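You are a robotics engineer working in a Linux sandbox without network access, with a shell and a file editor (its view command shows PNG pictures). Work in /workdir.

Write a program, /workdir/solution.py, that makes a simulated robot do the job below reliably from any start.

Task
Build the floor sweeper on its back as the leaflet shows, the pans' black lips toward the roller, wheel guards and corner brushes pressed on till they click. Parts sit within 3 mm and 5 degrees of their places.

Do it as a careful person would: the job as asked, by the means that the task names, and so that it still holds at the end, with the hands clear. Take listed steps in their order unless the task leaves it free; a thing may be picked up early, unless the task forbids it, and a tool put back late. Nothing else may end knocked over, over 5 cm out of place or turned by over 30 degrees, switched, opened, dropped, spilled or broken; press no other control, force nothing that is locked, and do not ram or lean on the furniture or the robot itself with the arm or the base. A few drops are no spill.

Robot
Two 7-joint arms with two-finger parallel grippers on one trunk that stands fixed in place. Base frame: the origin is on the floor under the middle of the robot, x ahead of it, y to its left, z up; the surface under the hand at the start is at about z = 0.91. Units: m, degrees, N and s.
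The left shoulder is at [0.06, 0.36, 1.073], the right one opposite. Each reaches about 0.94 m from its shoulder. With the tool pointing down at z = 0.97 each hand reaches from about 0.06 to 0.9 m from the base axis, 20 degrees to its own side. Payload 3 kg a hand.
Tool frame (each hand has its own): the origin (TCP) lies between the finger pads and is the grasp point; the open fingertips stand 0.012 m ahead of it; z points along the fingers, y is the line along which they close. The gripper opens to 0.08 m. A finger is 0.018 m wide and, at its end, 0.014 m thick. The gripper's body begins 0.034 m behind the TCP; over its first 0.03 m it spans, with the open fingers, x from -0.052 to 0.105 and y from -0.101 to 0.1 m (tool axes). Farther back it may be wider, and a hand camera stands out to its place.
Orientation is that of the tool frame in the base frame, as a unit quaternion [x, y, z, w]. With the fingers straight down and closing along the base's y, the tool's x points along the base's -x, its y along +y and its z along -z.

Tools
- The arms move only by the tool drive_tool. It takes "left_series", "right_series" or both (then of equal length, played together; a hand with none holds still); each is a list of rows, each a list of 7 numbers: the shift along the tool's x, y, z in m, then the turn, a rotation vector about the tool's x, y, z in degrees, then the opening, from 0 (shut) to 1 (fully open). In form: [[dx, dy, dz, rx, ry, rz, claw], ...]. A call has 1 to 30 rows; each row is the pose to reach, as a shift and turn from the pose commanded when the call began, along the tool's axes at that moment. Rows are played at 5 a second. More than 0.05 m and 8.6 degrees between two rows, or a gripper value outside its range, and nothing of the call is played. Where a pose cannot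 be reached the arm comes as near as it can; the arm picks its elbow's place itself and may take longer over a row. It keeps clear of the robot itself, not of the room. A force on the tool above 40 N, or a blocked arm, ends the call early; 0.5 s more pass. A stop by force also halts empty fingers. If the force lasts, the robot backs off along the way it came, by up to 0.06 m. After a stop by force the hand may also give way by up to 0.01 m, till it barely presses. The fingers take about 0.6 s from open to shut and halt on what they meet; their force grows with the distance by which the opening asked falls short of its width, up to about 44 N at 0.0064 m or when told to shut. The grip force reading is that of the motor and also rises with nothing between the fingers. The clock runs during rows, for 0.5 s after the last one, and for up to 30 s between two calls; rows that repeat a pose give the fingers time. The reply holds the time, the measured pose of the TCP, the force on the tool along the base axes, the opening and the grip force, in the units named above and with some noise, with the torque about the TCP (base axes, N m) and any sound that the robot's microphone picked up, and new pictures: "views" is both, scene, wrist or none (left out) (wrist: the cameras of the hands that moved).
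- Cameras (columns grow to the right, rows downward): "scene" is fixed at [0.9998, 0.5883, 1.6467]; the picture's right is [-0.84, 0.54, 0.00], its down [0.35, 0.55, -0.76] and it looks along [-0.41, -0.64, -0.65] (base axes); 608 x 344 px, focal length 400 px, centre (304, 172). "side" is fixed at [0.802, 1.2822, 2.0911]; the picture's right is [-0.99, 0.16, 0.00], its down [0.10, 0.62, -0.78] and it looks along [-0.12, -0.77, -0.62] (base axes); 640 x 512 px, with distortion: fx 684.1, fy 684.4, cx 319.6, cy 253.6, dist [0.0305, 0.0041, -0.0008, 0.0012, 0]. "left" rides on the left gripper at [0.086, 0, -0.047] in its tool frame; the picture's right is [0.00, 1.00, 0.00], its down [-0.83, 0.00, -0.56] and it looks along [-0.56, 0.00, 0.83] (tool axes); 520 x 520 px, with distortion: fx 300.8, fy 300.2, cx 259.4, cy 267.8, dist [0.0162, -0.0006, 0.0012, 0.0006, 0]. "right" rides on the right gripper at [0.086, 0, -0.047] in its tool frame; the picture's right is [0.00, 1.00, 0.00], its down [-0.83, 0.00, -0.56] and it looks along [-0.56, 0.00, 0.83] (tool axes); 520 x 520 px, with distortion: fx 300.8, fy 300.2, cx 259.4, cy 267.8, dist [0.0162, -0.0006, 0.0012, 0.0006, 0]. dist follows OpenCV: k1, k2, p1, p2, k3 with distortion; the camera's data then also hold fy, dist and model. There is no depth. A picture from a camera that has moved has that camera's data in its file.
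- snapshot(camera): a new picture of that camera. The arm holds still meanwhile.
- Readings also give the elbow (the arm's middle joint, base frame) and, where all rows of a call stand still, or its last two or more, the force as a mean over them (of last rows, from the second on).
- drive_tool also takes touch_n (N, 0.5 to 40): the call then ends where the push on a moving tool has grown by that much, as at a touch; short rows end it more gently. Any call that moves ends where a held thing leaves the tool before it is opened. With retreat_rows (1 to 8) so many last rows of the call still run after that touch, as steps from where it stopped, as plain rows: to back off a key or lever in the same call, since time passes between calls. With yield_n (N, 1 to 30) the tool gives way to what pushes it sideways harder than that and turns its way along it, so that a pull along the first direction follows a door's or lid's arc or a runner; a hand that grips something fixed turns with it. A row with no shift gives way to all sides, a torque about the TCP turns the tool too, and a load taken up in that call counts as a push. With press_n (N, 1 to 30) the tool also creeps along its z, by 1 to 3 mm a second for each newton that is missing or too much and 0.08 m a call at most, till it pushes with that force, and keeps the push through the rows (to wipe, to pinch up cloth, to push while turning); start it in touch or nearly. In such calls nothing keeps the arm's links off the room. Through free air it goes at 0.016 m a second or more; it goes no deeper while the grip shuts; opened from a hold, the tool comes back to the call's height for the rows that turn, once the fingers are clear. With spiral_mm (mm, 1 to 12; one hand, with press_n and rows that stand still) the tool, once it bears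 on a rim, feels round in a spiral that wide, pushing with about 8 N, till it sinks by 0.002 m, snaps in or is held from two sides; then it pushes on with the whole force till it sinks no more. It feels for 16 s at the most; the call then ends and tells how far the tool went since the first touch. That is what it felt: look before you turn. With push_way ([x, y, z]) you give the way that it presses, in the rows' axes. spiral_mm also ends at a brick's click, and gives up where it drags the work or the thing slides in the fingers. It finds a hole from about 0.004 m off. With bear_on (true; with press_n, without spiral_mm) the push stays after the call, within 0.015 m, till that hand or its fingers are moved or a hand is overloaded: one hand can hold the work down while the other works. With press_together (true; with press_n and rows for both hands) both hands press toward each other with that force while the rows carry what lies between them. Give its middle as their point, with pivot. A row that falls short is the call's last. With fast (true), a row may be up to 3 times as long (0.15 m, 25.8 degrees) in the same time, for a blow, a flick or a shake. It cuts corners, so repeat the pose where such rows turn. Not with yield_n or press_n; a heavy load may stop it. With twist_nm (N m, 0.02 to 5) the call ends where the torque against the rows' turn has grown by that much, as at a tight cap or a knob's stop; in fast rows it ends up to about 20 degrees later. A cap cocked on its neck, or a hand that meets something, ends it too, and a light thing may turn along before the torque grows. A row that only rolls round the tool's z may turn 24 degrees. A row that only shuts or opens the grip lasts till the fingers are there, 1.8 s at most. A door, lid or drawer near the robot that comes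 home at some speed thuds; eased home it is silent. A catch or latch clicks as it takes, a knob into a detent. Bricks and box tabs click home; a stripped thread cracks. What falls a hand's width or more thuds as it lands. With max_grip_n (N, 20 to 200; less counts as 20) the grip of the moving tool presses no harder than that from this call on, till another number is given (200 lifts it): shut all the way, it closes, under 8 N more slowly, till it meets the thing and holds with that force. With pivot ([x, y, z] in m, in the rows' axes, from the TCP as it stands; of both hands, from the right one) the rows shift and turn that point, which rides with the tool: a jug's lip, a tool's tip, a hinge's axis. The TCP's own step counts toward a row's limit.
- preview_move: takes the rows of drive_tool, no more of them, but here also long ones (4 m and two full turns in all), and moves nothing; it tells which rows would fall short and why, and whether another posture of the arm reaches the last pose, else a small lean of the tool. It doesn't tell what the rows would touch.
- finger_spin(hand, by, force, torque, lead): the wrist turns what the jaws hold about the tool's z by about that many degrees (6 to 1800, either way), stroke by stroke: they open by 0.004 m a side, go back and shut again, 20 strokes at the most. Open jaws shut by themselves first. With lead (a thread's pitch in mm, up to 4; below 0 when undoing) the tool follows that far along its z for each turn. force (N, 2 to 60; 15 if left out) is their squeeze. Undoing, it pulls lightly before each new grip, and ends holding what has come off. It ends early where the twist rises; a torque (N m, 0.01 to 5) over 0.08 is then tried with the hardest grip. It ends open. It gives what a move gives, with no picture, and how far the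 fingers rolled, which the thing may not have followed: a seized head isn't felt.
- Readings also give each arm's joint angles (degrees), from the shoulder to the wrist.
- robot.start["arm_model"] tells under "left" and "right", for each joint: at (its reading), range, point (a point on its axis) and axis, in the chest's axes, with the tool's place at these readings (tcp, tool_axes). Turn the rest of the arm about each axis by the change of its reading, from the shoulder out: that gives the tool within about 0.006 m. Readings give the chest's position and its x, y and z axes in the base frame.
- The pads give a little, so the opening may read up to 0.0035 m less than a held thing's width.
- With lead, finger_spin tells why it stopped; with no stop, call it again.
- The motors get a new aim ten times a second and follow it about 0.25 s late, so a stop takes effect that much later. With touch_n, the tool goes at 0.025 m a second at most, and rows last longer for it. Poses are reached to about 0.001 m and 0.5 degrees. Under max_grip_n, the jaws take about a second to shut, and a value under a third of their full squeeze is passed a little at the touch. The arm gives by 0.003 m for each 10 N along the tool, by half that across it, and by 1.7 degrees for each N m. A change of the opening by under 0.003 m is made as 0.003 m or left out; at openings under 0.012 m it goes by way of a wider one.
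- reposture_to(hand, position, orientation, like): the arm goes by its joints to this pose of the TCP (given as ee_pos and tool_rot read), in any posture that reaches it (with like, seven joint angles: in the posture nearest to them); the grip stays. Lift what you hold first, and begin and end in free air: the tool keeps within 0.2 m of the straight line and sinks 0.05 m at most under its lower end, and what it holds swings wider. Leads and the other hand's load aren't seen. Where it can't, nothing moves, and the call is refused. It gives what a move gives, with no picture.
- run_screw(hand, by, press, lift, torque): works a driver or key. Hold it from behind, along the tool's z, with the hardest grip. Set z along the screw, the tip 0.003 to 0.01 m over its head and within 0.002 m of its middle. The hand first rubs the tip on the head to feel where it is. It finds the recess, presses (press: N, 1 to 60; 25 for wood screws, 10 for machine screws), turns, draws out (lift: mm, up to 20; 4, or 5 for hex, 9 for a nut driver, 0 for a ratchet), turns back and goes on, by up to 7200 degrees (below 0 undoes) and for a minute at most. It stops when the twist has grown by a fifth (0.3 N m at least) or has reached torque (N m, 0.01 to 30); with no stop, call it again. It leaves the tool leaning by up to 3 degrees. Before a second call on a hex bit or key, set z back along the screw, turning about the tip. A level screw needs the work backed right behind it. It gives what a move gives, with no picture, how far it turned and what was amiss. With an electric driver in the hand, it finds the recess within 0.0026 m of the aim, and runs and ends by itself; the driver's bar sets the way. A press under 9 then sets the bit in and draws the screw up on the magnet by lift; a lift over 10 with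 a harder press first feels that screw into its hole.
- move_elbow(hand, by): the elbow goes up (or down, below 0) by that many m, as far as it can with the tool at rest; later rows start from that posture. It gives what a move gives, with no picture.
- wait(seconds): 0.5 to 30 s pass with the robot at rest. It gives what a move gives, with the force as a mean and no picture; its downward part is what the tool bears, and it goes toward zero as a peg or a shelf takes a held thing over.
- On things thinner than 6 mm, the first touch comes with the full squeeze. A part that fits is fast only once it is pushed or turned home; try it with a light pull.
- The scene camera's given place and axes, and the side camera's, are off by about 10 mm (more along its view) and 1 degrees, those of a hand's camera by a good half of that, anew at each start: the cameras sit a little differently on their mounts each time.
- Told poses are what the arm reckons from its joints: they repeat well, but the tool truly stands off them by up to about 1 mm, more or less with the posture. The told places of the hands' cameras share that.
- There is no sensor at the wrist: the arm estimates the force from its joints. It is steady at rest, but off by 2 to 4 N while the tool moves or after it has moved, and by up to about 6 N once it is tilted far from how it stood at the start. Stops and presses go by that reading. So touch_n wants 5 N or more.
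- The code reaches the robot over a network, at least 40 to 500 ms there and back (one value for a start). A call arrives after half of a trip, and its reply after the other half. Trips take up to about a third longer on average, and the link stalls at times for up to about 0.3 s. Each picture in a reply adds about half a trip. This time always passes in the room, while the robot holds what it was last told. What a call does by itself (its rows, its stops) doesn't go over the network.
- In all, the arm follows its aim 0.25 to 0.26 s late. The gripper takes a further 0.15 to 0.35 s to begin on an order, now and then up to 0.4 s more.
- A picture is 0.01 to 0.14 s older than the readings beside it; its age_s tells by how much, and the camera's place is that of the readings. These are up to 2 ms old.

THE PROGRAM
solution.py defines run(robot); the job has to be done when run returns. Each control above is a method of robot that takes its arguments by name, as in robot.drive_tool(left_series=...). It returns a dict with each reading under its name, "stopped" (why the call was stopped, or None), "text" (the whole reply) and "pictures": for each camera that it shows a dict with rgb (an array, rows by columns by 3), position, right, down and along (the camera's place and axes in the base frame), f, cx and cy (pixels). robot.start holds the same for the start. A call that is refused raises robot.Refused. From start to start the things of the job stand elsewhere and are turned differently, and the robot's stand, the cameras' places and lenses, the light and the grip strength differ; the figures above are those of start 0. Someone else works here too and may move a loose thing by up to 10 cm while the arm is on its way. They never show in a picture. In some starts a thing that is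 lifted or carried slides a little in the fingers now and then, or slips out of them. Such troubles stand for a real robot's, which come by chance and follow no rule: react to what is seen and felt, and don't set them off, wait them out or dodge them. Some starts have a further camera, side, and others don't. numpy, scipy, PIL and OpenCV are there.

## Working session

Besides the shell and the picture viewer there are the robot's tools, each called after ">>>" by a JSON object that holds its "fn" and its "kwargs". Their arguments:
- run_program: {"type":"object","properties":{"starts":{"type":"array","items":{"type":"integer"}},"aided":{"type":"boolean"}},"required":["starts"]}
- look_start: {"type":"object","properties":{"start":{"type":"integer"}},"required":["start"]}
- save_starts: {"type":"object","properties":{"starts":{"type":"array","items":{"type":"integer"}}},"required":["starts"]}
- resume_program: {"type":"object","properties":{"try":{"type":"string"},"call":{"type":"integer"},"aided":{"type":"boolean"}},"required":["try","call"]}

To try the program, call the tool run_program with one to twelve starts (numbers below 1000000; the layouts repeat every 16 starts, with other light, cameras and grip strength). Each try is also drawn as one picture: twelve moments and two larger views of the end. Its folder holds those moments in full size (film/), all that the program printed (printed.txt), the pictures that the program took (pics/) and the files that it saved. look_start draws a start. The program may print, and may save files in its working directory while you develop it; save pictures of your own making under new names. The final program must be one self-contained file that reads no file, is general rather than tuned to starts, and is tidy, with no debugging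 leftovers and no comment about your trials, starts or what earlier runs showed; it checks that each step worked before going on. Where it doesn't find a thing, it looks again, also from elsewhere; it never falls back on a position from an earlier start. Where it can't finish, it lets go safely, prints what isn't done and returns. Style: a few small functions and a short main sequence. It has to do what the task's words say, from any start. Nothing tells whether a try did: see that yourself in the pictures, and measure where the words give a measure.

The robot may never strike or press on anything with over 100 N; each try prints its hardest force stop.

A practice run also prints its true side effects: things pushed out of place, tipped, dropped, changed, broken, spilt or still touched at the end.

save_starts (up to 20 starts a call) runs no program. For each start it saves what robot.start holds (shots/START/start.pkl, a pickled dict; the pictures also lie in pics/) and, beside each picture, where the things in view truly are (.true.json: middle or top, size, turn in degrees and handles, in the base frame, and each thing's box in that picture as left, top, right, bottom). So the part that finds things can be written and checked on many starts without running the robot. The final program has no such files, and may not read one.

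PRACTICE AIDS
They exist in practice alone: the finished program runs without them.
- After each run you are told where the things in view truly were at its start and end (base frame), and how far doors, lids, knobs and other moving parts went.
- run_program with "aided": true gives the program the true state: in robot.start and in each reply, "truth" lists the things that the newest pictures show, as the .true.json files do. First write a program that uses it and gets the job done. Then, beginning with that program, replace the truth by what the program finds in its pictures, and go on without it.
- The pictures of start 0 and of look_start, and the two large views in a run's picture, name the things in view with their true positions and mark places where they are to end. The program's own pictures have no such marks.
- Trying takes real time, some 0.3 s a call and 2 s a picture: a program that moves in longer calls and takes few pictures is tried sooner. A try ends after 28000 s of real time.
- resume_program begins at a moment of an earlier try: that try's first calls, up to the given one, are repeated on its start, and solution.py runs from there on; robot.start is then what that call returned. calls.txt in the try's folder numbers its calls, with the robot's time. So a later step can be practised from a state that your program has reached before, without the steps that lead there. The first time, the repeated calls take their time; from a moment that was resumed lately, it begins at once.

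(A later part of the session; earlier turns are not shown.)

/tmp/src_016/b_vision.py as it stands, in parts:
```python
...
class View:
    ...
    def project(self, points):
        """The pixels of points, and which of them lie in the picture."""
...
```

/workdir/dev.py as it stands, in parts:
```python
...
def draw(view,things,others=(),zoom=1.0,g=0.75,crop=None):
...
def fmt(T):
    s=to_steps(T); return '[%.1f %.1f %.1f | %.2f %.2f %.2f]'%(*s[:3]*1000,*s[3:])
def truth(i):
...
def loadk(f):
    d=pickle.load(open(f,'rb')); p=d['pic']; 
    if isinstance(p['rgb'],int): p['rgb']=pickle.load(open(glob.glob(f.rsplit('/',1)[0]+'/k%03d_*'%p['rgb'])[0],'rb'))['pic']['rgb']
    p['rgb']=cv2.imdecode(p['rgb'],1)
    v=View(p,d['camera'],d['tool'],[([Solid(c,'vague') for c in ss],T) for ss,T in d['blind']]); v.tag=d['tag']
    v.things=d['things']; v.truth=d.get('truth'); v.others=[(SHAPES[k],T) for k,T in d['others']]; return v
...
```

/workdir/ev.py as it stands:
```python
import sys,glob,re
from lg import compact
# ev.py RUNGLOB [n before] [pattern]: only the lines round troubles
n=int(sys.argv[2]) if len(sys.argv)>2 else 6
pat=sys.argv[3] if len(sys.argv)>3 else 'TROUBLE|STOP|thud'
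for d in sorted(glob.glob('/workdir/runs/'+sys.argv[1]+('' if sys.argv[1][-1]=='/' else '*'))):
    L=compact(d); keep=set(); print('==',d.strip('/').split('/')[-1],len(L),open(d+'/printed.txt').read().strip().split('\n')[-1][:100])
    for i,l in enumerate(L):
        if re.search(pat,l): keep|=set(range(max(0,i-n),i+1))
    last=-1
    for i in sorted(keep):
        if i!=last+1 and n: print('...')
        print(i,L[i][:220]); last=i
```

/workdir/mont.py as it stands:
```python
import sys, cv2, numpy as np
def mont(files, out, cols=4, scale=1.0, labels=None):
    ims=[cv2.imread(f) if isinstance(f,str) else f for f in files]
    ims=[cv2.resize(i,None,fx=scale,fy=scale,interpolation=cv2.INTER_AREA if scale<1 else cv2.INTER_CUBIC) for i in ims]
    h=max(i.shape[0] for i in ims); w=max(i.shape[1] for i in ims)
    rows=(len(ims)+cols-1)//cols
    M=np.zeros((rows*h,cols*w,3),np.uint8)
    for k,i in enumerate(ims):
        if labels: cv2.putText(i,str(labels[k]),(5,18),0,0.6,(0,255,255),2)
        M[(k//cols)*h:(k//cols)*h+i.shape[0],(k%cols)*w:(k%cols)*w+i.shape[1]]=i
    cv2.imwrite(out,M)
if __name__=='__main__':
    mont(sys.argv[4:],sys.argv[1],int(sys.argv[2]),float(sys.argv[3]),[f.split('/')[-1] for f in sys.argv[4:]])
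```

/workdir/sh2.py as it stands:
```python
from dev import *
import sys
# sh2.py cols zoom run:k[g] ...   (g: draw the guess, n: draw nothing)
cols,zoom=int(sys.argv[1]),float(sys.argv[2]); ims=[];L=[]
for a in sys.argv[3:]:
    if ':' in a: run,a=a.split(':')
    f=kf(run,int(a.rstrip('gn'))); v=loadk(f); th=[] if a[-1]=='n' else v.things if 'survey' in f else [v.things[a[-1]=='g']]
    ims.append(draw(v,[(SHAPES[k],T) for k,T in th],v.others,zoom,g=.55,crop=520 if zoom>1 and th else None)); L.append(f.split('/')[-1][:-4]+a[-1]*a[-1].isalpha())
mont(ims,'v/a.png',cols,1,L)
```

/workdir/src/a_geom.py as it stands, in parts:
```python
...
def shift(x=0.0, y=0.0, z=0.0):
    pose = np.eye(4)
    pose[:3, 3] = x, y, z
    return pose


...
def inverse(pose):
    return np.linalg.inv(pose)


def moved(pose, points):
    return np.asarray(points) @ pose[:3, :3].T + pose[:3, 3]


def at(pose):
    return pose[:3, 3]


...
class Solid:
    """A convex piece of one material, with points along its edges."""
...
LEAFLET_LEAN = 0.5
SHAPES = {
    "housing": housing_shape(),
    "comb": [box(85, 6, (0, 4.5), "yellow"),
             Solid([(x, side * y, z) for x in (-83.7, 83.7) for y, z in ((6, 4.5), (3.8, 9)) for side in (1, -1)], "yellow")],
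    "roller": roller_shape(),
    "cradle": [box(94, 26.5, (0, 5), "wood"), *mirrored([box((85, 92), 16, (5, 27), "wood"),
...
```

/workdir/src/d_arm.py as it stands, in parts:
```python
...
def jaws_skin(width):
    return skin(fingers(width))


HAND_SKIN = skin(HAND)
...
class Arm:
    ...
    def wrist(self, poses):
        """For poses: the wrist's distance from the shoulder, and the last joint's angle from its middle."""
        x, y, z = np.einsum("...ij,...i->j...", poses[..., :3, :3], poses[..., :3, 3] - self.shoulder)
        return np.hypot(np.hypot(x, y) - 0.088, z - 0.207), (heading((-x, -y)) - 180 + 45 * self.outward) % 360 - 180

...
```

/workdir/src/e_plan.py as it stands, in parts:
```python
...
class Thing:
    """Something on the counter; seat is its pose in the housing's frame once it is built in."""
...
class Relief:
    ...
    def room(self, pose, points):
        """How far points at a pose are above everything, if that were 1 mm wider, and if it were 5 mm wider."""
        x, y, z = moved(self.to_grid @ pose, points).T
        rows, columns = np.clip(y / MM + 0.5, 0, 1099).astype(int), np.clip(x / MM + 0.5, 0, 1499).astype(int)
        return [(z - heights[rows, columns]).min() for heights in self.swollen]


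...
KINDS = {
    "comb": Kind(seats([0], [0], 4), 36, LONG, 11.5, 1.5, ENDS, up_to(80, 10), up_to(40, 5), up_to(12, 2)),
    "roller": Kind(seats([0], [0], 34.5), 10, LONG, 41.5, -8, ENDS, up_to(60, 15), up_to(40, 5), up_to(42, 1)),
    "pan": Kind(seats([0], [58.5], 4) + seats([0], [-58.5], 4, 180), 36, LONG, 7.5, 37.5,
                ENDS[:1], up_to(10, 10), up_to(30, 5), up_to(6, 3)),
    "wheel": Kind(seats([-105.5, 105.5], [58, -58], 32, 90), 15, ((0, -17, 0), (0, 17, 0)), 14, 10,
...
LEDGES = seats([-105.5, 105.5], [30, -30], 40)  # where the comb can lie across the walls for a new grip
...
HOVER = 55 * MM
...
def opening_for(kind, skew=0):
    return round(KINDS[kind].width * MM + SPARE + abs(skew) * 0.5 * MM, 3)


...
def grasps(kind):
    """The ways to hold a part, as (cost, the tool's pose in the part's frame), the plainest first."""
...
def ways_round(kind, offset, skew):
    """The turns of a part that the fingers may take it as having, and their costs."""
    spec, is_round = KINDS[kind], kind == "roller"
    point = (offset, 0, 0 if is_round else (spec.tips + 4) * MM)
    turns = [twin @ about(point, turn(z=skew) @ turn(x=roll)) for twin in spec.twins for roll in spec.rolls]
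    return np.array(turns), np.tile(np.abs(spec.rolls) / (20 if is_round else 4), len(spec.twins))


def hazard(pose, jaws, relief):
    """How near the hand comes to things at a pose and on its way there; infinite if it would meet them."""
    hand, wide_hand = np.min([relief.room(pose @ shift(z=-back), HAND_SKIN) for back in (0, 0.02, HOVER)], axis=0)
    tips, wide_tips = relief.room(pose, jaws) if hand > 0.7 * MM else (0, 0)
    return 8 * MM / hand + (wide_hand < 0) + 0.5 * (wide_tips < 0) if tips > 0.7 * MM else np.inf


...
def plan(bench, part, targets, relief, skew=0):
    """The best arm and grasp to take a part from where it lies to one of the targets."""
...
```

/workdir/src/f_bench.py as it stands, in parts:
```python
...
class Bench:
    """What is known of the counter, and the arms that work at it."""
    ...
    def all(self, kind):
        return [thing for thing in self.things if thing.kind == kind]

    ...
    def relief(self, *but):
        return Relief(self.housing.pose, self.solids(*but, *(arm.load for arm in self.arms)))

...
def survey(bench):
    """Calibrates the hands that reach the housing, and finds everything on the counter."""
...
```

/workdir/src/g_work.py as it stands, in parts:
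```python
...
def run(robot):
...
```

View /workdir/v/a.png

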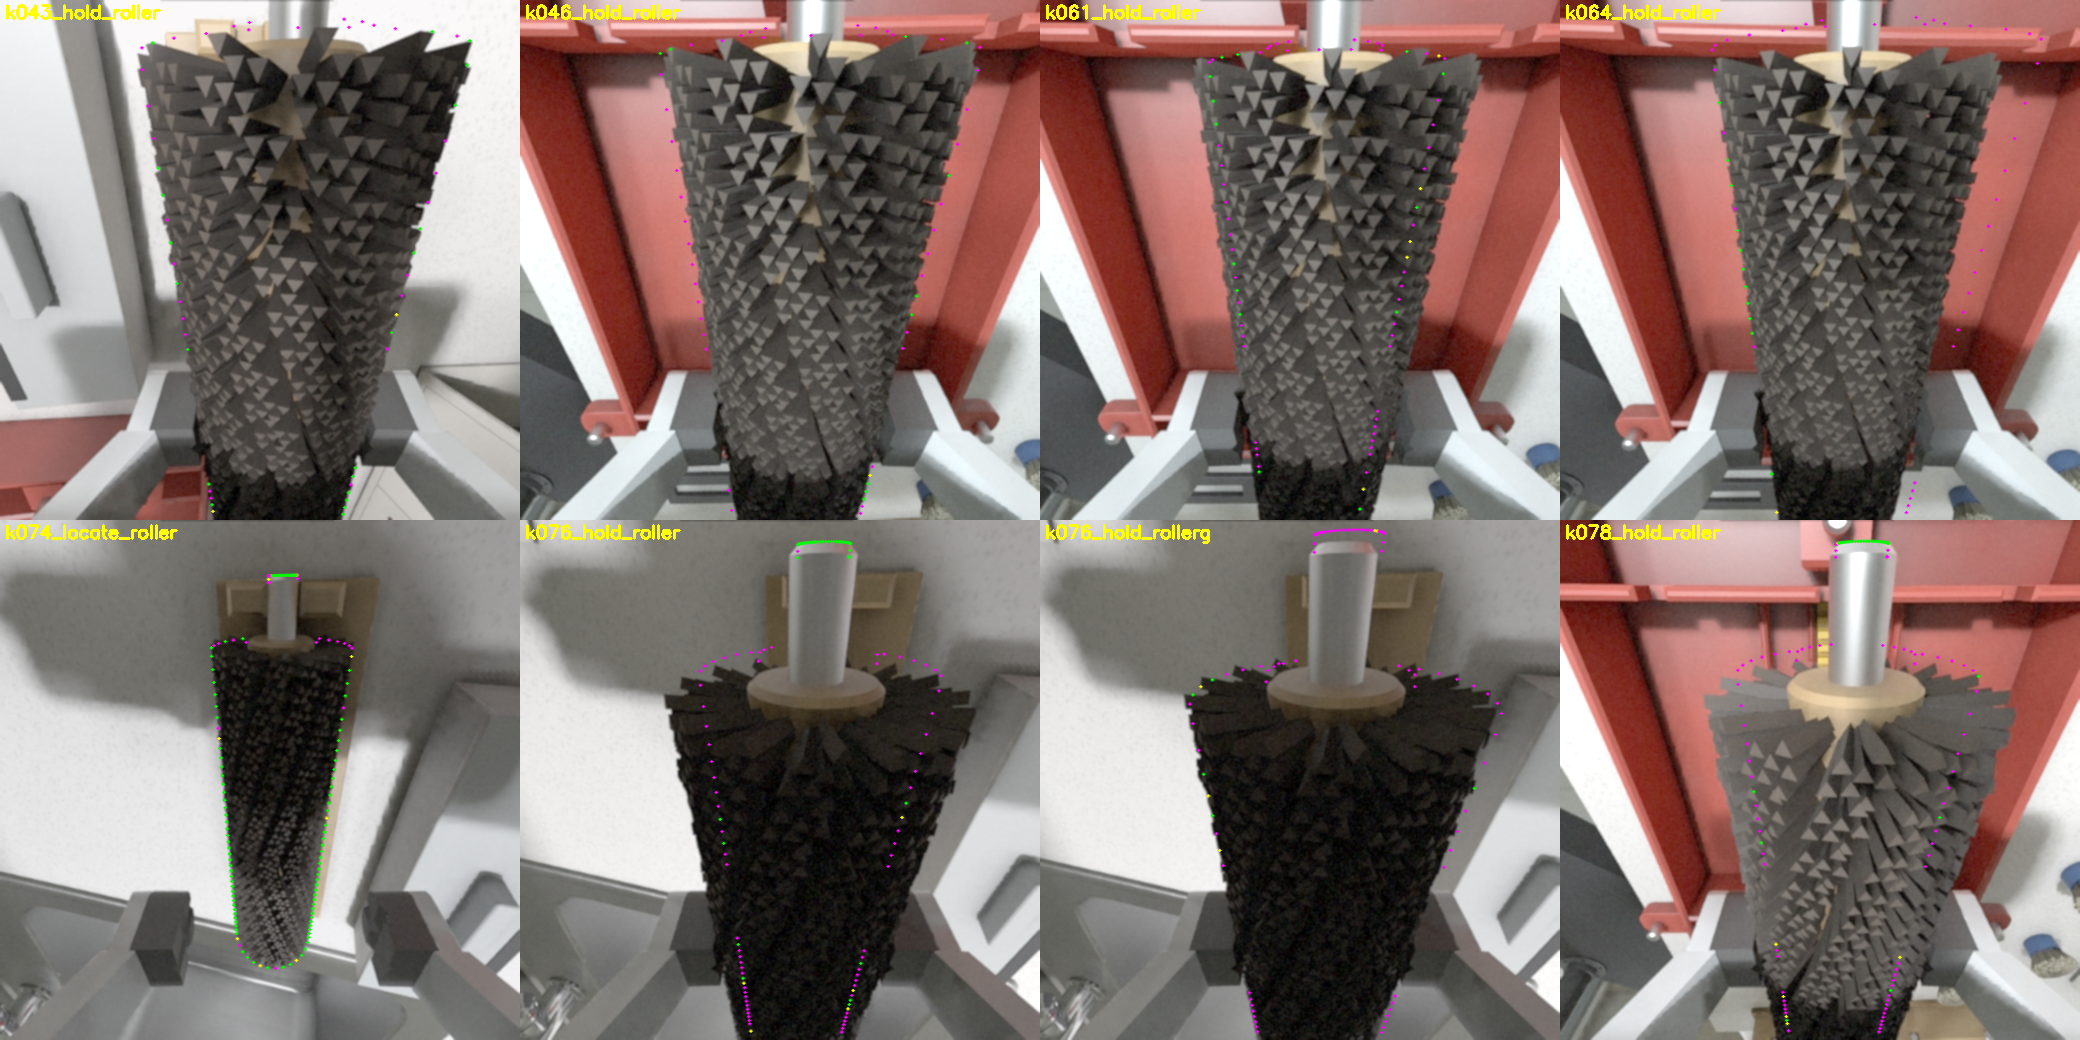

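```bash
cd /workdir && export OMP_NUM_THREADS=1; cat > t23.py <<'E'
from dev import *
import sys,dev; dev.note=lambda *a:None
class R: pass
def state(run):
    s=int(run.split('start')[1]); f=sorted(glob.glob(f'runs/{run}/k*survey.pkl'))[-1]; th=pickle.load(open(f,'rb'))['things']
    r=R(); r.start=pickle.load(open(f'shots/{s%16}/start.pkl','rb')); b=Bench(r); b.housing.pose=th[0][1]; b.things+=[Thing(k,T) for k,T in th[1:]]; return b
if __name__=='__main__':
    b=state('017_start21'); H=b.housing.pose; c=b.all('comb')[0]
    for t in b.things: print(t.kind,fmt(inverse(H)@t.pose)) if t.kind in('comb','leaflet','bottle','roller') else 0
    for drop in ([],['bottle'],['leaflet'],['roller','cradle'],['bottle','leaflet']):
        rel=b.relief(c,*[t for t in b.things if t.kind in drop])
        for tg in (KINDS['comb'].seats,LEDGES):
            P=plan(b,c,tg,rel); print(drop,len(tg),round(P.cost,1),P.arm and (P.arm.side,fmt(P.grasp),fmt(P.twin)))
    fs=sorted(glob.glob('runs/017_start21/k*survey.pkl'))[:26]; ims=[]
    for f in fs:
        v=loadk(f)
        if v.project(at(b.all('bottle')[0].pose)+(0,0,.05))[1]:
            im=draw(v,[])
            for t in b.all('bottle')+b.all('leaflet'):
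                for p in v.project(moved(t.pose,SHAPES[t.kind][0].edges[:,:3]))[0]: cv2.circle(im,tuple(int(q) for q in np.clip(p,-999,999)),1,(255,0,255),-1)
            ims.append(im)
    mont(ims[:4],'v/a.png',4,1)
E
python3 t23.py; grep "plan comb" runs/015_start5/log.txt
```

```text
leaflet [100.4 247.5 0.4 | 0.10 0.13 3.67]
bottle [-279.1 287.7 1.4 | 0.10 0.14 -0.33]
roller [-259.9 123.0 30.2 | 0.12 -0.11 4.12]
comb [-252.8 206.0 1.1 | 0.11 0.11 13.79]
[] 1 inf None
[] 4 inf None
['bottle'] 1 inf None
['bottle'] 4 inf None
['leaflet'] 1 12.0 ('right', '[-50.0 0.0 17.9 | 0.00 150.00 0.00]', '[0.0 0.0 0.0 | 0.00 0.00 180.00]')
['leaflet'] 4 8.2 ('right', '[-80.0 0.0 15.9 | 0.00 160.00 0.00]', '[0.0 0.0 0.0 | 0.00 0.00 180.00]')
['roller', 'cradle'] 1 inf None
['roller', 'cradle'] 4 inf None
['bottle', 'leaflet'] 1 12.0 ('right', '[-50.0 0.0 17.9 | 0.00 150.00 0.00]', '[0.0 0.0 0.0 | 0.00 0.00 180.00]')
['bottle', 'leaflet'] 4 8.2 ('right', '[-80.0 0.0 15.9 | 0.00 160.00 0.00]', '[0.0 0.0 0.0 | 0.00 0.00 180.00]')
```

View /workdir/v/a.png

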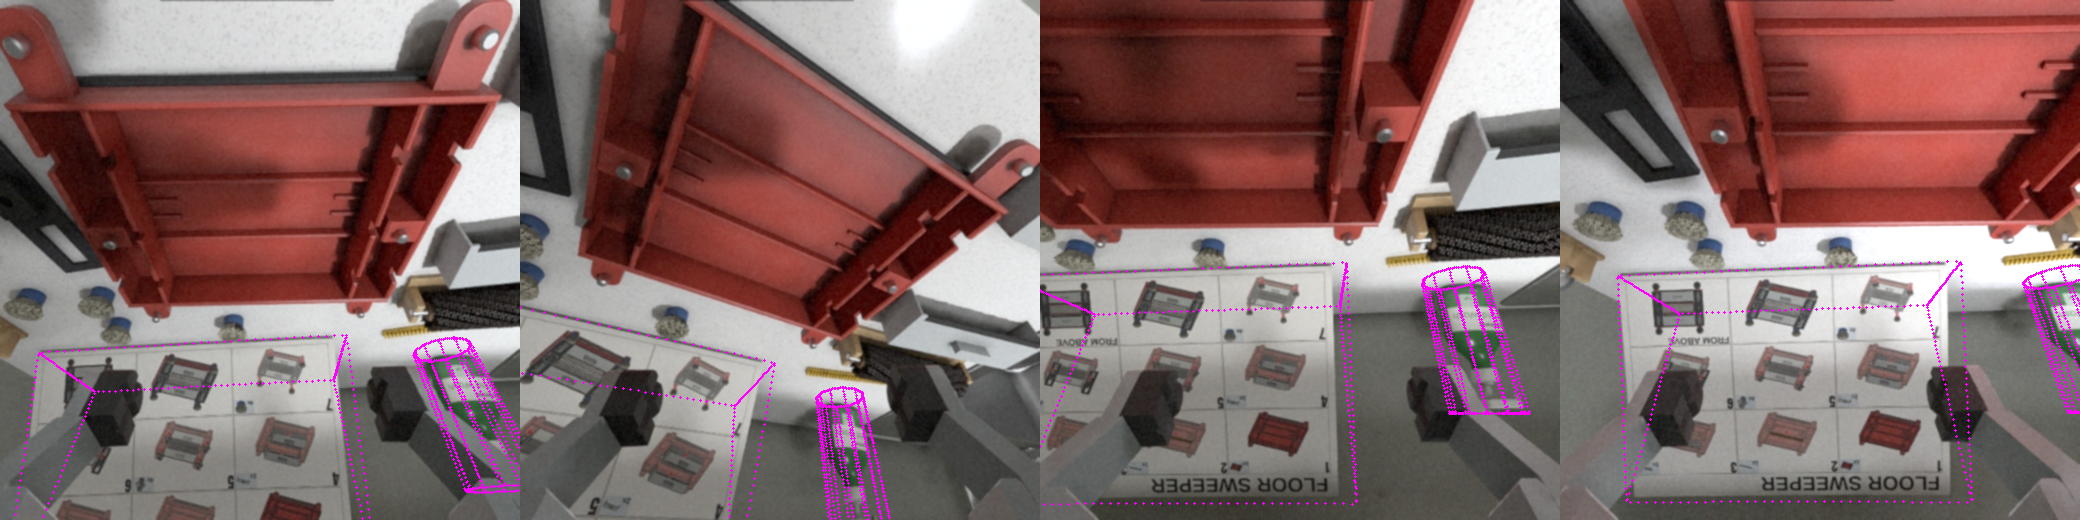

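```bash
cd /workdir && export OMP_NUM_THREADS=1; cat > t24.py <<'E'
from t23 import *
b=state('017_start21'); H=b.housing.pose; c=b.all('comb')[0]
for hw in (220,216,212,208,200):
    SHAPES['leaflet'][0]=Solid([(x, y, z) for x in (-hw, hw) for y, z in ((0, 0), (270 * LEAFLET_LEAN, 270), (170, 0))], "plain")
    rel=b.relief(c)
    for tg in (KINDS['comb'].seats,LEDGES):
        P=plan(b,c,tg,rel); print(hw,len(tg),round(P.cost,1),P.arm and (P.arm.side,fmt(P.grasp),fmt(P.twin)))
import re
for d in sorted(glob.glob('runs/01[5-7]*')):
    try: th=pickle.load(open(sorted(glob.glob(d+'/k*survey.pkl'))[0],'rb'))['things']
    except IndexError: continue
    L=[T for k,T in th if k=='leaflet'][0]; tr=truth(int(d.split('start')[1])).get('leaflet')
    print(d,fmt(inverse(th[0][1])@L), tr and fmt(inverse(L)@tr[0]))
E
python3 t24.py
```

```text
220 1 inf None
220 4 inf None
216 1 inf None
216 4 inf None
212 1 inf None
212 4 inf None
208 1 inf None
208 4 inf None
200 1 inf None
200 4 inf None
runs/015_start11 [68.8 228.0 0.0 | 0.00 0.00 -5.59] [4.0 92.7 0.0 | 0.00 0.00 0.74]
runs/015_start3 [60.5 262.3 0.0 | 0.00 0.00 1.70] None
runs/015_start5 [77.6 247.2 0.0 | 0.00 0.00 4.25] [29.5 89.2 0.0 | 0.00 0.00 -1.44]
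runs/015_start6 [55.3 175.6 0.0 | 0.00 0.00 1.82] None
runs/015_start7 [65.3 251.4 0.0 | 0.00 0.00 -2.15] None
runs/015_start8 [114.3 193.5 0.0 | 0.00 0.00 4.23] None
runs/016_start0 [82.5 227.9 0.0 | 0.00 0.00 -0.43] None
runs/016_start1 [80.6 243.4 0.0 | 0.00 0.00 -2.00] [3.4 86.6 0.0 | 0.00 0.00 0.16]
runs/017_start16 [80.2 225.7 0.0 | 0.00 0.00 -0.17] None
runs/017_start17 [80.8 237.0 0.0 | 0.00 0.00 -2.12] [1.6 91.7 0.0 | 0.00 0.00 0.47]
runs/017_start19 [55.1 262.8 0.0 | 0.00 0.00 2.13] None
runs/017_start20 [89.8 256.3 0.0 | 0.00 0.00 4.00] None
runs/017_start21 [100.4 247.5 0.0 | 0.00 0.00 3.66] [7.0 89.6 0.0 | 0.00 0.00 -1.14]
runs/017_start22 [50.8 176.9 0.0 | 0.00 0.00 1.66] None
runs/017_start23 [92.9 251.8 0.0 | 0.00 0.00 -1.94] None
runs/017_start24 [101.7 190.7 0.0 | 0.00 0.00 3.98] None
runs/017_start25 [11.5 226.5 0.0 | 0.00 0.00 3.75] None
runs/017_start26 [81.1 262.1 0.0 | 0.00 0.00 0.33] None
runs/017_start29 [41.6 255.6 0.0 | 0.00 0.00 0.21] None
```

```bash
cd /workdir && export OMP_NUM_THREADS=1; cat > t24.py <<'E'
from t23 import *
b=state('017_start21'); H=b.housing.pose; c=b.all('comb')[0]; L=b.all('leaflet')[0]
rel=b.relief(c,L); full=b.relief(c)
for tg in (KINDS['comb'].seats,LEDGES):
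    P=plan(b,c,tg,rel); T=c.pose@P.twin@P.grasp
    for back in (0,.02,.055):
        p=moved(T@shift(z=-back),HAND_SKIN); bad=np.array([q for q in p[::5] if full.room(np.eye(4),q[None])[0]<0.0007])
        print(back,len(bad),len(bad) and (moved(inverse(L.pose),bad).min(0).round(3),moved(inverse(L.pose),bad).max(0).round(3)))
print(fmt(inverse(L.pose)@c.pose))
E
python3 t24.py
```

```text
0 7 (array([-0.225,  0.002,  0.005]), array([-0.182,  0.028,  0.042]))
0.02 4 (array([-0.216,  0.022,  0.032]), array([-0.172,  0.03 ,  0.059]))
0.055 4 (array([-0.224,  0.081,  0.134]), array([-0.21 ,  0.106,  0.145]))
0 7 (array([-0.222,  0.019,  0.03 ]), array([-0.156,  0.078,  0.108]))
0.02 5 (array([-0.222,  0.027,  0.049]), array([-0.149,  0.081,  0.127]))
0.055 6 (array([-0.221,  0.082,  0.142]), array([-0.204,  0.108,  0.164]))
[-355.1 -18.8 -0.0 | -0.01 -0.01 10.12]
```

```bash
cd /workdir && export OMP_NUM_THREADS=1; cat > t24.py <<'E'
from t23 import *
b=state('017_start21'); H=b.housing.pose; c=b.all('comb')[0]; L=b.all('leaflet')[0]
SHAPES['leaflet'][0]=Solid([(x, y, z) for x in (-215, 215) for y, z in ((0, 0), (270 * LEAFLET_LEAN, 270), (170, 0))], "plain")
rel=b.relief(c)
for skew in (0,10,-10,15,-15,20,-20,30,-30):
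  out=[]
  for (cost,g),arm in itertools.product(grasps('comb'),b.arms):
    turns,costs=ways_round('comb',g[0,3],skew); P=c.pose@turns@g; d,t=arm.wrist(P); d2=arm.wrist(shift(z=HOVER)@P)[0]; d=np.maximum(d,d2)
    for i in np.where(d<.735)[0]:
        out.append((max((d[i]-.7185)*1000,abs(t[i])-154),arm,g,turns[i],P[i],d[i],t[i]))
  out.sort(key=first); n=0; jaws=jaws_skin(opening_for('comb',skew))
  for e,arm,g,tw,P,d,t in out:
    if e>25 or n>1: break
    if rel.room(P,HAND_SKIN[::7])[0]>0 and hazard(P,jaws,rel)<np.inf: n+=1; print(skew,round(e,1),arm.side,fmt(g),fmt(tw),d.round(3),t.round())
E
time python3 t24.py
```

```text
0 1.0 right [-80.0 0.0 19.4 | 0.00 170.00 0.00] [0.0 1.1 0.1 | -0.00 -18.82 179.01] 0.719 -12.0
0 1.0 right [80.0 0.0 19.4 | 179.32 -0.00 -15.69] [0.0 1.1 0.1 | 12.00 0.00 0.00] 0.719 -12.0
10 19.2 right [50.0 0.0 20.9 | -0.00 -150.00 -0.00] [0.6 -7.7 0.1 | 9.97 0.87 9.97] 0.705 -173.0
10 19.2 right [-50.0 0.0 20.9 | -173.87 0.00 -46.59] [0.6 -7.7 0.1 | -1.30 14.82 -169.39] 0.705 -173.0
-10 -7.6 right [80.0 0.0 19.9 | 178.46 -0.00 -23.49] [1.4 14.8 0.1 | 9.97 -0.87 -9.97] 0.711 -21.0
-10 -7.6 right [-80.0 0.0 19.9 | 0.00 165.00 0.00] [1.4 14.8 0.1 | -1.30 -14.82 169.39] 0.711 -21.0
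15 12.9 right [60.0 0.0 20.9 | -0.00 -150.00 -0.00] [1.8 -14.6 0.1 | 9.94 1.31 14.96] 0.701 -167.0
15 12.9 right [-60.0 0.0 20.9 | -173.87 0.00 -46.59] [1.8 -14.6 0.1 | -1.89 14.38 -164.42] 0.701 -167.0
20 9.7 right [70.0 0.0 20.7 | -0.00 -155.00 -0.00] [3.9 -23.0 0.1 | 9.90 1.75 19.95] 0.704 -164.0
20 9.7 right [-70.0 0.0 20.7 | -175.73 0.00 -38.96] [3.9 -23.0 0.1 | -2.46 13.95 -159.45] 0.704 -164.0
real	0m8.067s
user	0m7.693s
sys	0m0.356s
```

```bash
cd /workdir && export OMP_NUM_THREADS=1; python3 ev.py 017_start29/ 8 'TROUBLE the brush|TROUBLE.*fell' | cut -c1-130 | tail -32;  python3 lg.py 017_start23/ | grep -vE "hold|judge|^seat|reached|gripped" | cut -c1-110 | head -42
```

```text
171 pressed 22 [0.1 0 -2.0 | -0.22 -0.27 -0.05] [-2.5, 0.9, 23.0]
172 plan brush right 1.3354 [0 0 0 | 0 0 60.00] [0 0 20.5 | -180.00 0 0] [105.0 115.0 32.0 | 0 0 75.00] 0
173 stuck [38.8 -67.0 2.6 | -0.35 -0.10 12.61] clock: 904.4
174 TROUBLE the left arm was stopped on its way: it fell short [-101.1 -683.6 182.4 | 178.04 23.34 -0.51] 0.0
175   k170 find .81/.60 [-0.7 -0.4 0 | -0.14 0.16 0.12] T[ 2 -1 0]
176 review brush 0.9589 [-1.3 -2.7 0 | 0.02 0 0]
177 in seat? brush 0.0802
178 in seat? brush 0.0177
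179 in seat? brush 0.0
180 plan brush right 1.3777 [0 0 0 | 0 0 -150.00] [0 0 20.5 | 0 180.00 0] [-105.0 -115.0 32.0 | 0 0 -105.00] 0
181 stuck [2.8 2.4 -2.8 | -0.07 0.09 -0.21] clock: 932.2
182 TROUBLE the left arm was stopped on its way: it fell short [-102.3 -761.7 185.8 | -174.76 -43.00 0.03] 0.0
...
222   k203 foll .80 [-0.2 -0.8 0 | 0.10 -0.16 -0.03] T[-1 1 0]
223 down [0.5 0.4 1.3 | 0.17 -0.16 0.07] [0.7, 1.2, 2.0] [-0.05, 0.13, 0.08]
224   k204 foll .74 [0.8 0.5 -0.1 | -0.19 0.02 0.35] T[-1 0 0]
225   k206 judge .47/.76 [1.7 3.1 9.3 | 0.20 -0.90 0] T[-2 -5 -8]
226 seat brush 0.76 False [[0.0009, -0.0035, 0.0093], [0.0009, -0.0035, 0.0093]]
227   k207 find .60/.60 [-2.4 0.8 0 | 0.04 0.07 -0.31] T[ 1 -1 0]
228   k209 judge / [0 0 0 | 0 0 0] T[ 1 -2 2]
229 seat brush 0 False [[0.0, 0.0, 0], [0.0, 0.0, 0]]
230 TROUBLE the brush is not in its place [-28.7 -17.1 170.5 | -164.84 -48.80 -29.04] 0.0421
...
239   k221 foll .79 [1.8 -1.2 0 | 0.19 -0.08 -0.14] T[-1 0 0]
240 down [-0.3 0.3 -0.6 | 0.34 -0.11 -0.07] [0.0, 0.9, 4.9] [-0.01, 0.31, 0.02]
241   k222 foll .72 [0.8 0.3 0 | -0.27 0 0.28] T[-2 0 0]
242   k224 judge .51/.68 [2.2 2.6 7.5 | 0.54 -3.51 0.01] T[-2 -3 -6]
243 seat brush 0.68 False [[0.0002, -0.0034, 0.0075], [0.0002, -0.0034, 0.0075]]
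244   k225 find .61/.61 [-2.4 0.7 0.1 | 0.01 0.06 -0.27] T[ 1 -1 0]
245   k227 judge / [0 0 0 | 0 0 0] T[ 1 -1 2]
246 seat brush 0 False [[0.0, 0.0, 0], [0.0, 0.0, 0]]
247 TROUBLE the brush is not in its place [-27.4 -17.5 169.6 | -164.73 -48.85 -28.88] 0.0421
== 017_start23
cal left [5.2 -2.0 -1.8 | -0.53 -0.19 -0.13] [616.1 108.1 910.0 | 0 0 -132.59] [0.18 0.26 0.19 0.18 0.13 0.13 
cal right [0 3.5 4.4 | 0.04 0.17 -0.54] [614.9 106.9 910.0 | 0 0 -132.66] [0.26 0.08 0.16 0.32 0.13] [0.93, 0.
plan comb left 8.1271 [0 0.4 0 | 0 -6.28 179.89] [-50.0 0 15.0 | -180.00 0 0] [0 0 4.0 | 0 0 180.00] 0
  k25 locate .88 [0.1 -1.1 0 | 0 0.02 0.05] T[ 1 -1 -1]
  k32 foll .75 [-1.8 0.6 -0.1 | -0.13 -0.01 0.05] T[ 1 -1 0]
down [-0.1 -0.8 5.4 | -0.07 -0.26 0] [0.0, -0.6, 1.9] [0.1, -0.04, 0.04]
spiral [0.6 -0.7 -0.2 | -0.18 -0.21 -0.36] 0.0109
  k33 foll .75 [-0.3 2.0 0 | -0.05 0.02 -0.28] T[ 1 -1 0]
  k36 find .93/.93 [-0.1 -0.3 0 | 0.08 0.09 0.11] T[ 1 -1 0]
plan roller left 2.8939 [0 0 0 | 28.00 0 0] [0 0 4.0 | 0 180.00 0] [0 0 34.5 | 0 0 0] 0
  k40 locate .74 [-1.0 -0.9 0.1 | 0 -0.01 0.05] T[2 0 0]
  k41 locate .77 [1.0 0.6 0.2 | 0 0.15 -0.09] T[ 1 0 -1]
  k48 foll .61 [-0.6 0.1 0 | -0.04 0.03 -0.02] T[ 1 -1 0]
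down [0 0 1.1 | 0.13 0.21 -0.01] [-1.9, -1.8, 0.7] [0.14, 0.01, 0.06]
  k49 foll .76 [0.5 1.2 0.1 | -0.15 -0.06 0.03] T[ 1 -1 -1]
plan pan left 0.9024 [0 0 0 | 0 0 0] [0 0 49.5 | 0 180.00 0] [0 58.5 4.0 | 0 0 0] 0
  k52 locate .87 [0.2 0.3 -0.1 | 0.02 0.48 0.02] T[1 0 0]
  k59 foll .83 [-0.7 -0.1 -0.1 | 0.02 0.02 -0.06] T[ 2 -1 0]
down [0.1 1.4 -0.1 | 0.05 0.43 -0.13] [-0.1, -1.8, 1.6] [0.38, 0.02, 0.11]
  k60 foll .82 [0.6 2.3 0.1 | 0.04 -0.02 0] T[ 0 -1 -1]
plan pan left 0.9157 [0 0 0 | 0 0 0] [0 0 49.5 | -180.00 0 0] [0 -58.5 4.0 | 0 0 180.00] 0
  k63 locate .81 [0.4 -0.3 0 | 0.02 0.22 -0.05] T[ 0 -1 0]
  k70 foll .77 [-0.3 0 0 | 0.01 0.14 -0.13] T[ 1 -1 -1]
down [0.1 0.2 -0.6 | -0.03 0.34 0] [-2.5, -0.2, 4.4] [0.12, 0.0, -0.07]
  k71 foll .87 [-1.1 0.3 0 | -0.01 -0.10 -0.15] T[ 1 0 -1]
plan wheel left 0.5399 [0 0 0 | 0 0 180.00] [0 0 22.0 | -180.00 0 0] [-105.5 -58.0 32.0 | 0 0 -90.00] 0
  k74 locate .78 [-0.2 1.4 0 | 0 0 -0.05] T[-1 -1 0]
  k79 foll .88 [0.3 -0.5 0 | 0.35 -0.22 -0.11] T[ 1 0 -1]
down [-0.1 0.4 0.6 | 0.20 -0.06 0.05] [-0.9, -1.8, 2.4] [0.25, -0.18, -0.02]
  k80 foll .90 [-0.4 0.5 -0.2 | 0.10 0 0.18] T[1 0 0]
plan wheel left 0.535 [0 0 0 | 0 0 0] [0 0 22.0 | 0 180.00 0] [-105.5 58.0 32.0 | 0 0 90.00] 0
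  k83 locate .87 [-0.4 0.4 0.1 | 0.01 0 0.27] T[ 0 -1 0]
  k88 foll .91 [0.1 -0.3 -0.2 | -0.03 -0.08 -0.11] T[1 0 0]
down [0.4 0 0.6 | 0.14 -0.06 -0.02] [-3.5, -0.7, 9.3] [0.21, -0.05, -0.03]
  k89 foll .84 [-0.4 0.6 -0.1 | -0.03 -0.05 0.02] T[ 1 -1 0]
plan wheel left 0.5562 [0 0 0 | 0 0 180.00] [0 0 22.0 | -180.00 0 0] [105.5 58.0 32.0 | 0 0 -90.00] 0
  k92 locate .83 [-0.7 2.8 -0.1 | 0.01 0 -0.35] T[-1 -2 0]
  k97 foll .91 [0 -0.1 0.2 | 0.07 -0.06 0.05] T[ 1 -1 0]
down [-0.6 0.4 -0.1 | -0.24 0.34 -0.08] [-2.3, -1.2, 6.1] [0.28, -0.06, 0.06]
  k98 foll .87 [0 0 0.1 | 0 0.02 0.09] T[ 1 -1 -1]
plan wheel left 0.5635 [0 0 0 | 0 0 180.00] [0 0 22.0 | -180.00 0 0] [105.5 -58.0 32.0 | 0 0 -90.00] 0
```

```bash
cd /workdir && export OMP_NUM_THREADS=1; grep -A18 "^stuck" runs/017_start29/log.txt | grep -E "stuck|left_(ee|joint|elbow|contact)|left joi" | tail -12; python3 lg.py 017_start29/ 160 172 | cut -c1-120;  python3 lg.py 017_start23/ | grep -E "^plan|foll|find|spiral|pressed" | cut -c1-80 | tail -36; python3 sh2.py 4 2 017_start29:205 206 223 224
```

```text
stuck [38.8 -67.0 2.6 | -0.35 -0.10 12.61] clock: 904.4
left_ee_pos: [0.2192, 0.6014, 1.0904]
left_contact_force: [0.4, -0.3, -0.3]
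left_joint angles: [-38.3, -51.9, -15.4, 158.0, -13.0, 73.3, 13.1]
left_elbow: [-0.11, 0.2531, 1.33]
left joints allow a turn about the tool's z of: [270.0, -170.0]
stuck [2.8 2.4 -2.8 | -0.07 0.09 -0.21] clock: 932.2
left_ee_pos: [0.1663, 0.659, 1.0958]
left_contact_force: [0.0, -0.1, 1.0]
left_joint angles: [-47.1, -46.6, -19.9, 153.5, -15.2, 72.0, 14.0]
left_elbow: [-0.0811, 0.25, 1.3461]
left joints allow a turn about the tool's z of: [270.0, -180.0]
== 017_start29
gripped brush 0.0342 29.3 [0.8 0.6 0.1 | 0.19 0.12 0.32]
  k162 hold .61/.61 [0.3 -0.5 0 | 0.01 0 0] T[ 1 -2 1]
  k164 hold .61/.61 [0.3 -0.4 0 | 0 0 0] T[ 0 -2 0]
  k166 foll .88 [-1.7 0.5 0 | -0.05 -0.04 -0.80] T[ 2 -1 0]
down [-0.4 -0.3 9.8 | -0.06 -0.10 0.15] [1.3, 0.6, 0.5] [0.08, 0.23, 0.03]
spiral [0.1 -0.4 1.7 | 0.10 -0.14 0.15] 0.0342
  k167 foll .97 [0.4 1.0 0 | -0.02 -0.02 0.12] T[ 1 -1 0]
  k169 judge .47/.69 [0.1 0.4 0.7 | -0.60 2.03 0] T[ 1 -2 1]
seat brush 0.69 True [[0.0002, -0.0004, 0.0007], [0.0002, -0.0004, 0.0007]]
top [0.3 0.1 -3.5 | 0.09 -0.07 0.11]
      HEARD snap
pressed 22 [0.1 0 -2.0 | -0.22 -0.27 -0.05] [-2.5, 0.9, 23.0]
  k89 foll .84 [-0.4 0.6 -0.1 | -0.03 -0.05 0.02] T[ 1 -1 0]
plan wheel left 0.5562 [0 0 0 | 0 0 180.00] [0 0 22.0 | -180.00 0 0] [105.5 58.0
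  k97 foll .91 [0 -0.1 0.2 | 0.07 -0.06 0.05] T[ 1 -1 0]
  k98 foll .87 [0 0 0.1 | 0 0.02 0.09] T[ 1 -1 -1]
plan wheel left 0.5635 [0 0 0 | 0 0 180.00] [0 0 22.0 | -180.00 0 0] [105.5 -58.
  k106 foll .85 [0.1 0.1 0.2 | 0.24 0.09 -0.08] T[ 1 -1 -1]
  k107 foll .87 [-0.4 -0.2 0 | -0.04 0.11 0] T[ 1 -1 -1]
plan guard left 1.2061 [0 0 0 | 0 0 0] [0 0 19.0 | 0 180.00 0] [-105.5 0 40.0 | 
  k115 foll .69 [0.4 0 -0.2 | -0.25 0.08 -0.24] T[ 1 -1 -1]
spiral [-1.4 0 1.4 | 0.17 0.16 0.36] 0.0316
  k116 foll .78 [-0.9 0.8 -0.1 | -0.06 0.22 0.07] T[0 0 0]
pressed 22 [-0.5 0.3 -0.1 | -0.16 -0.02 0.16] [-4.4, -0.8, 20.4]
plan guard left 1.5718 [0 0 0 | 0 0 0] [0 0 19.0 | 0 180.00 0] [105.5 0 40.0 | 0
  k124 foll .61 [-1.6 0.3 0.1 | 0.01 -0.25 0.01] T[ 2 0 -1]
spiral [0.1 0.2 1.3 | 0.22 0.23 0.39] 0.0314
  k125 foll .68 [-1.1 2.0 -0.1 | -0.08 0.11 -0.48] T[ 1 -1 0]
pressed 22 [-0.8 0.1 -0.4 | -0.07 -0.09 0.01] [-2.9, 2.2, 20.7]
plan brush left 0.4881 [0 0 0 | 0 0 180.00] [0 0 20.5 | 0 180.00 0] [-105.0 115.
  k133 foll .94 [-0.2 0.1 0 | -0.03 -0.01 -0.11] T[ 2 -1 0]
spiral [0.3 0.2 1.0 | 0.08 -0.07 -1.06] 0.0344
  k134 foll .77 [-0.9 0 0 | -0.01 -0.01 0.29] T[2 0 0]
pressed 22 [0 0.1 -1.2 | -0.21 -0.28 0.18] [-5.0, 2.4, 22.7]
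plan brush left 0.4537 [0 0 0 | 0 0 180.00] [0 0 20.5 | 0 180.00 0] [105.0 115.0
  k142 foll .91 [0 0.5 0 | -0.01 0.04 0.04] T[1 0 0]
spiral [-0.4 0.3 1.1 | -0.19 -0.02 -0.05] 0.0342
  k143 foll .80 [-1.4 -0.8 0 | -0.02 0.02 0.05] T[ 1 -1 0]
pressed 22 [-0.9 0.4 -1.4 | -0.07 -0.09 -0.05] [-4.4, 2.3, 21.9]
plan brush left 0.5428 [0 0 0 | 0 0 180.00] [0 0 20.5 | 0 180.00 0] [-105.0 -115
  k151 foll .80 [0.7 0.8 -0.1 | 0.07 -0.06 0.20] T[ 0 -2 0]
spiral [0.2 -1.7 1.8 | 0.19 -0.01 -0.14] 0.0344
  k152 foll .78 [-0.4 -0.2 0 | 0.24 0.01 0.54] T[ 2 -1 0]
pressed 22 [-0.1 0.9 -1.6 | -0.32 -0.05 0.02] [-4.8, -0.6, 20.9]
plan brush right 1.0678 [0 0 0 | 0 0 -75.00] [0 0 20.5 | 0 180.00 0] [105.0 -115
  k160 foll .95 [2.8 0.1 0 | 0 0 -0.84] T[-1 -1 0]
  k161 foll .78 [-0.4 -0.1 0 | -0.01 -0.01 0.21] T[-1 -1 0]
pressed 22 [-0.7 -0.5 -2.1 | 0.09 -0.07 -0.04] [-3.0, -4.5, 21.1]
```

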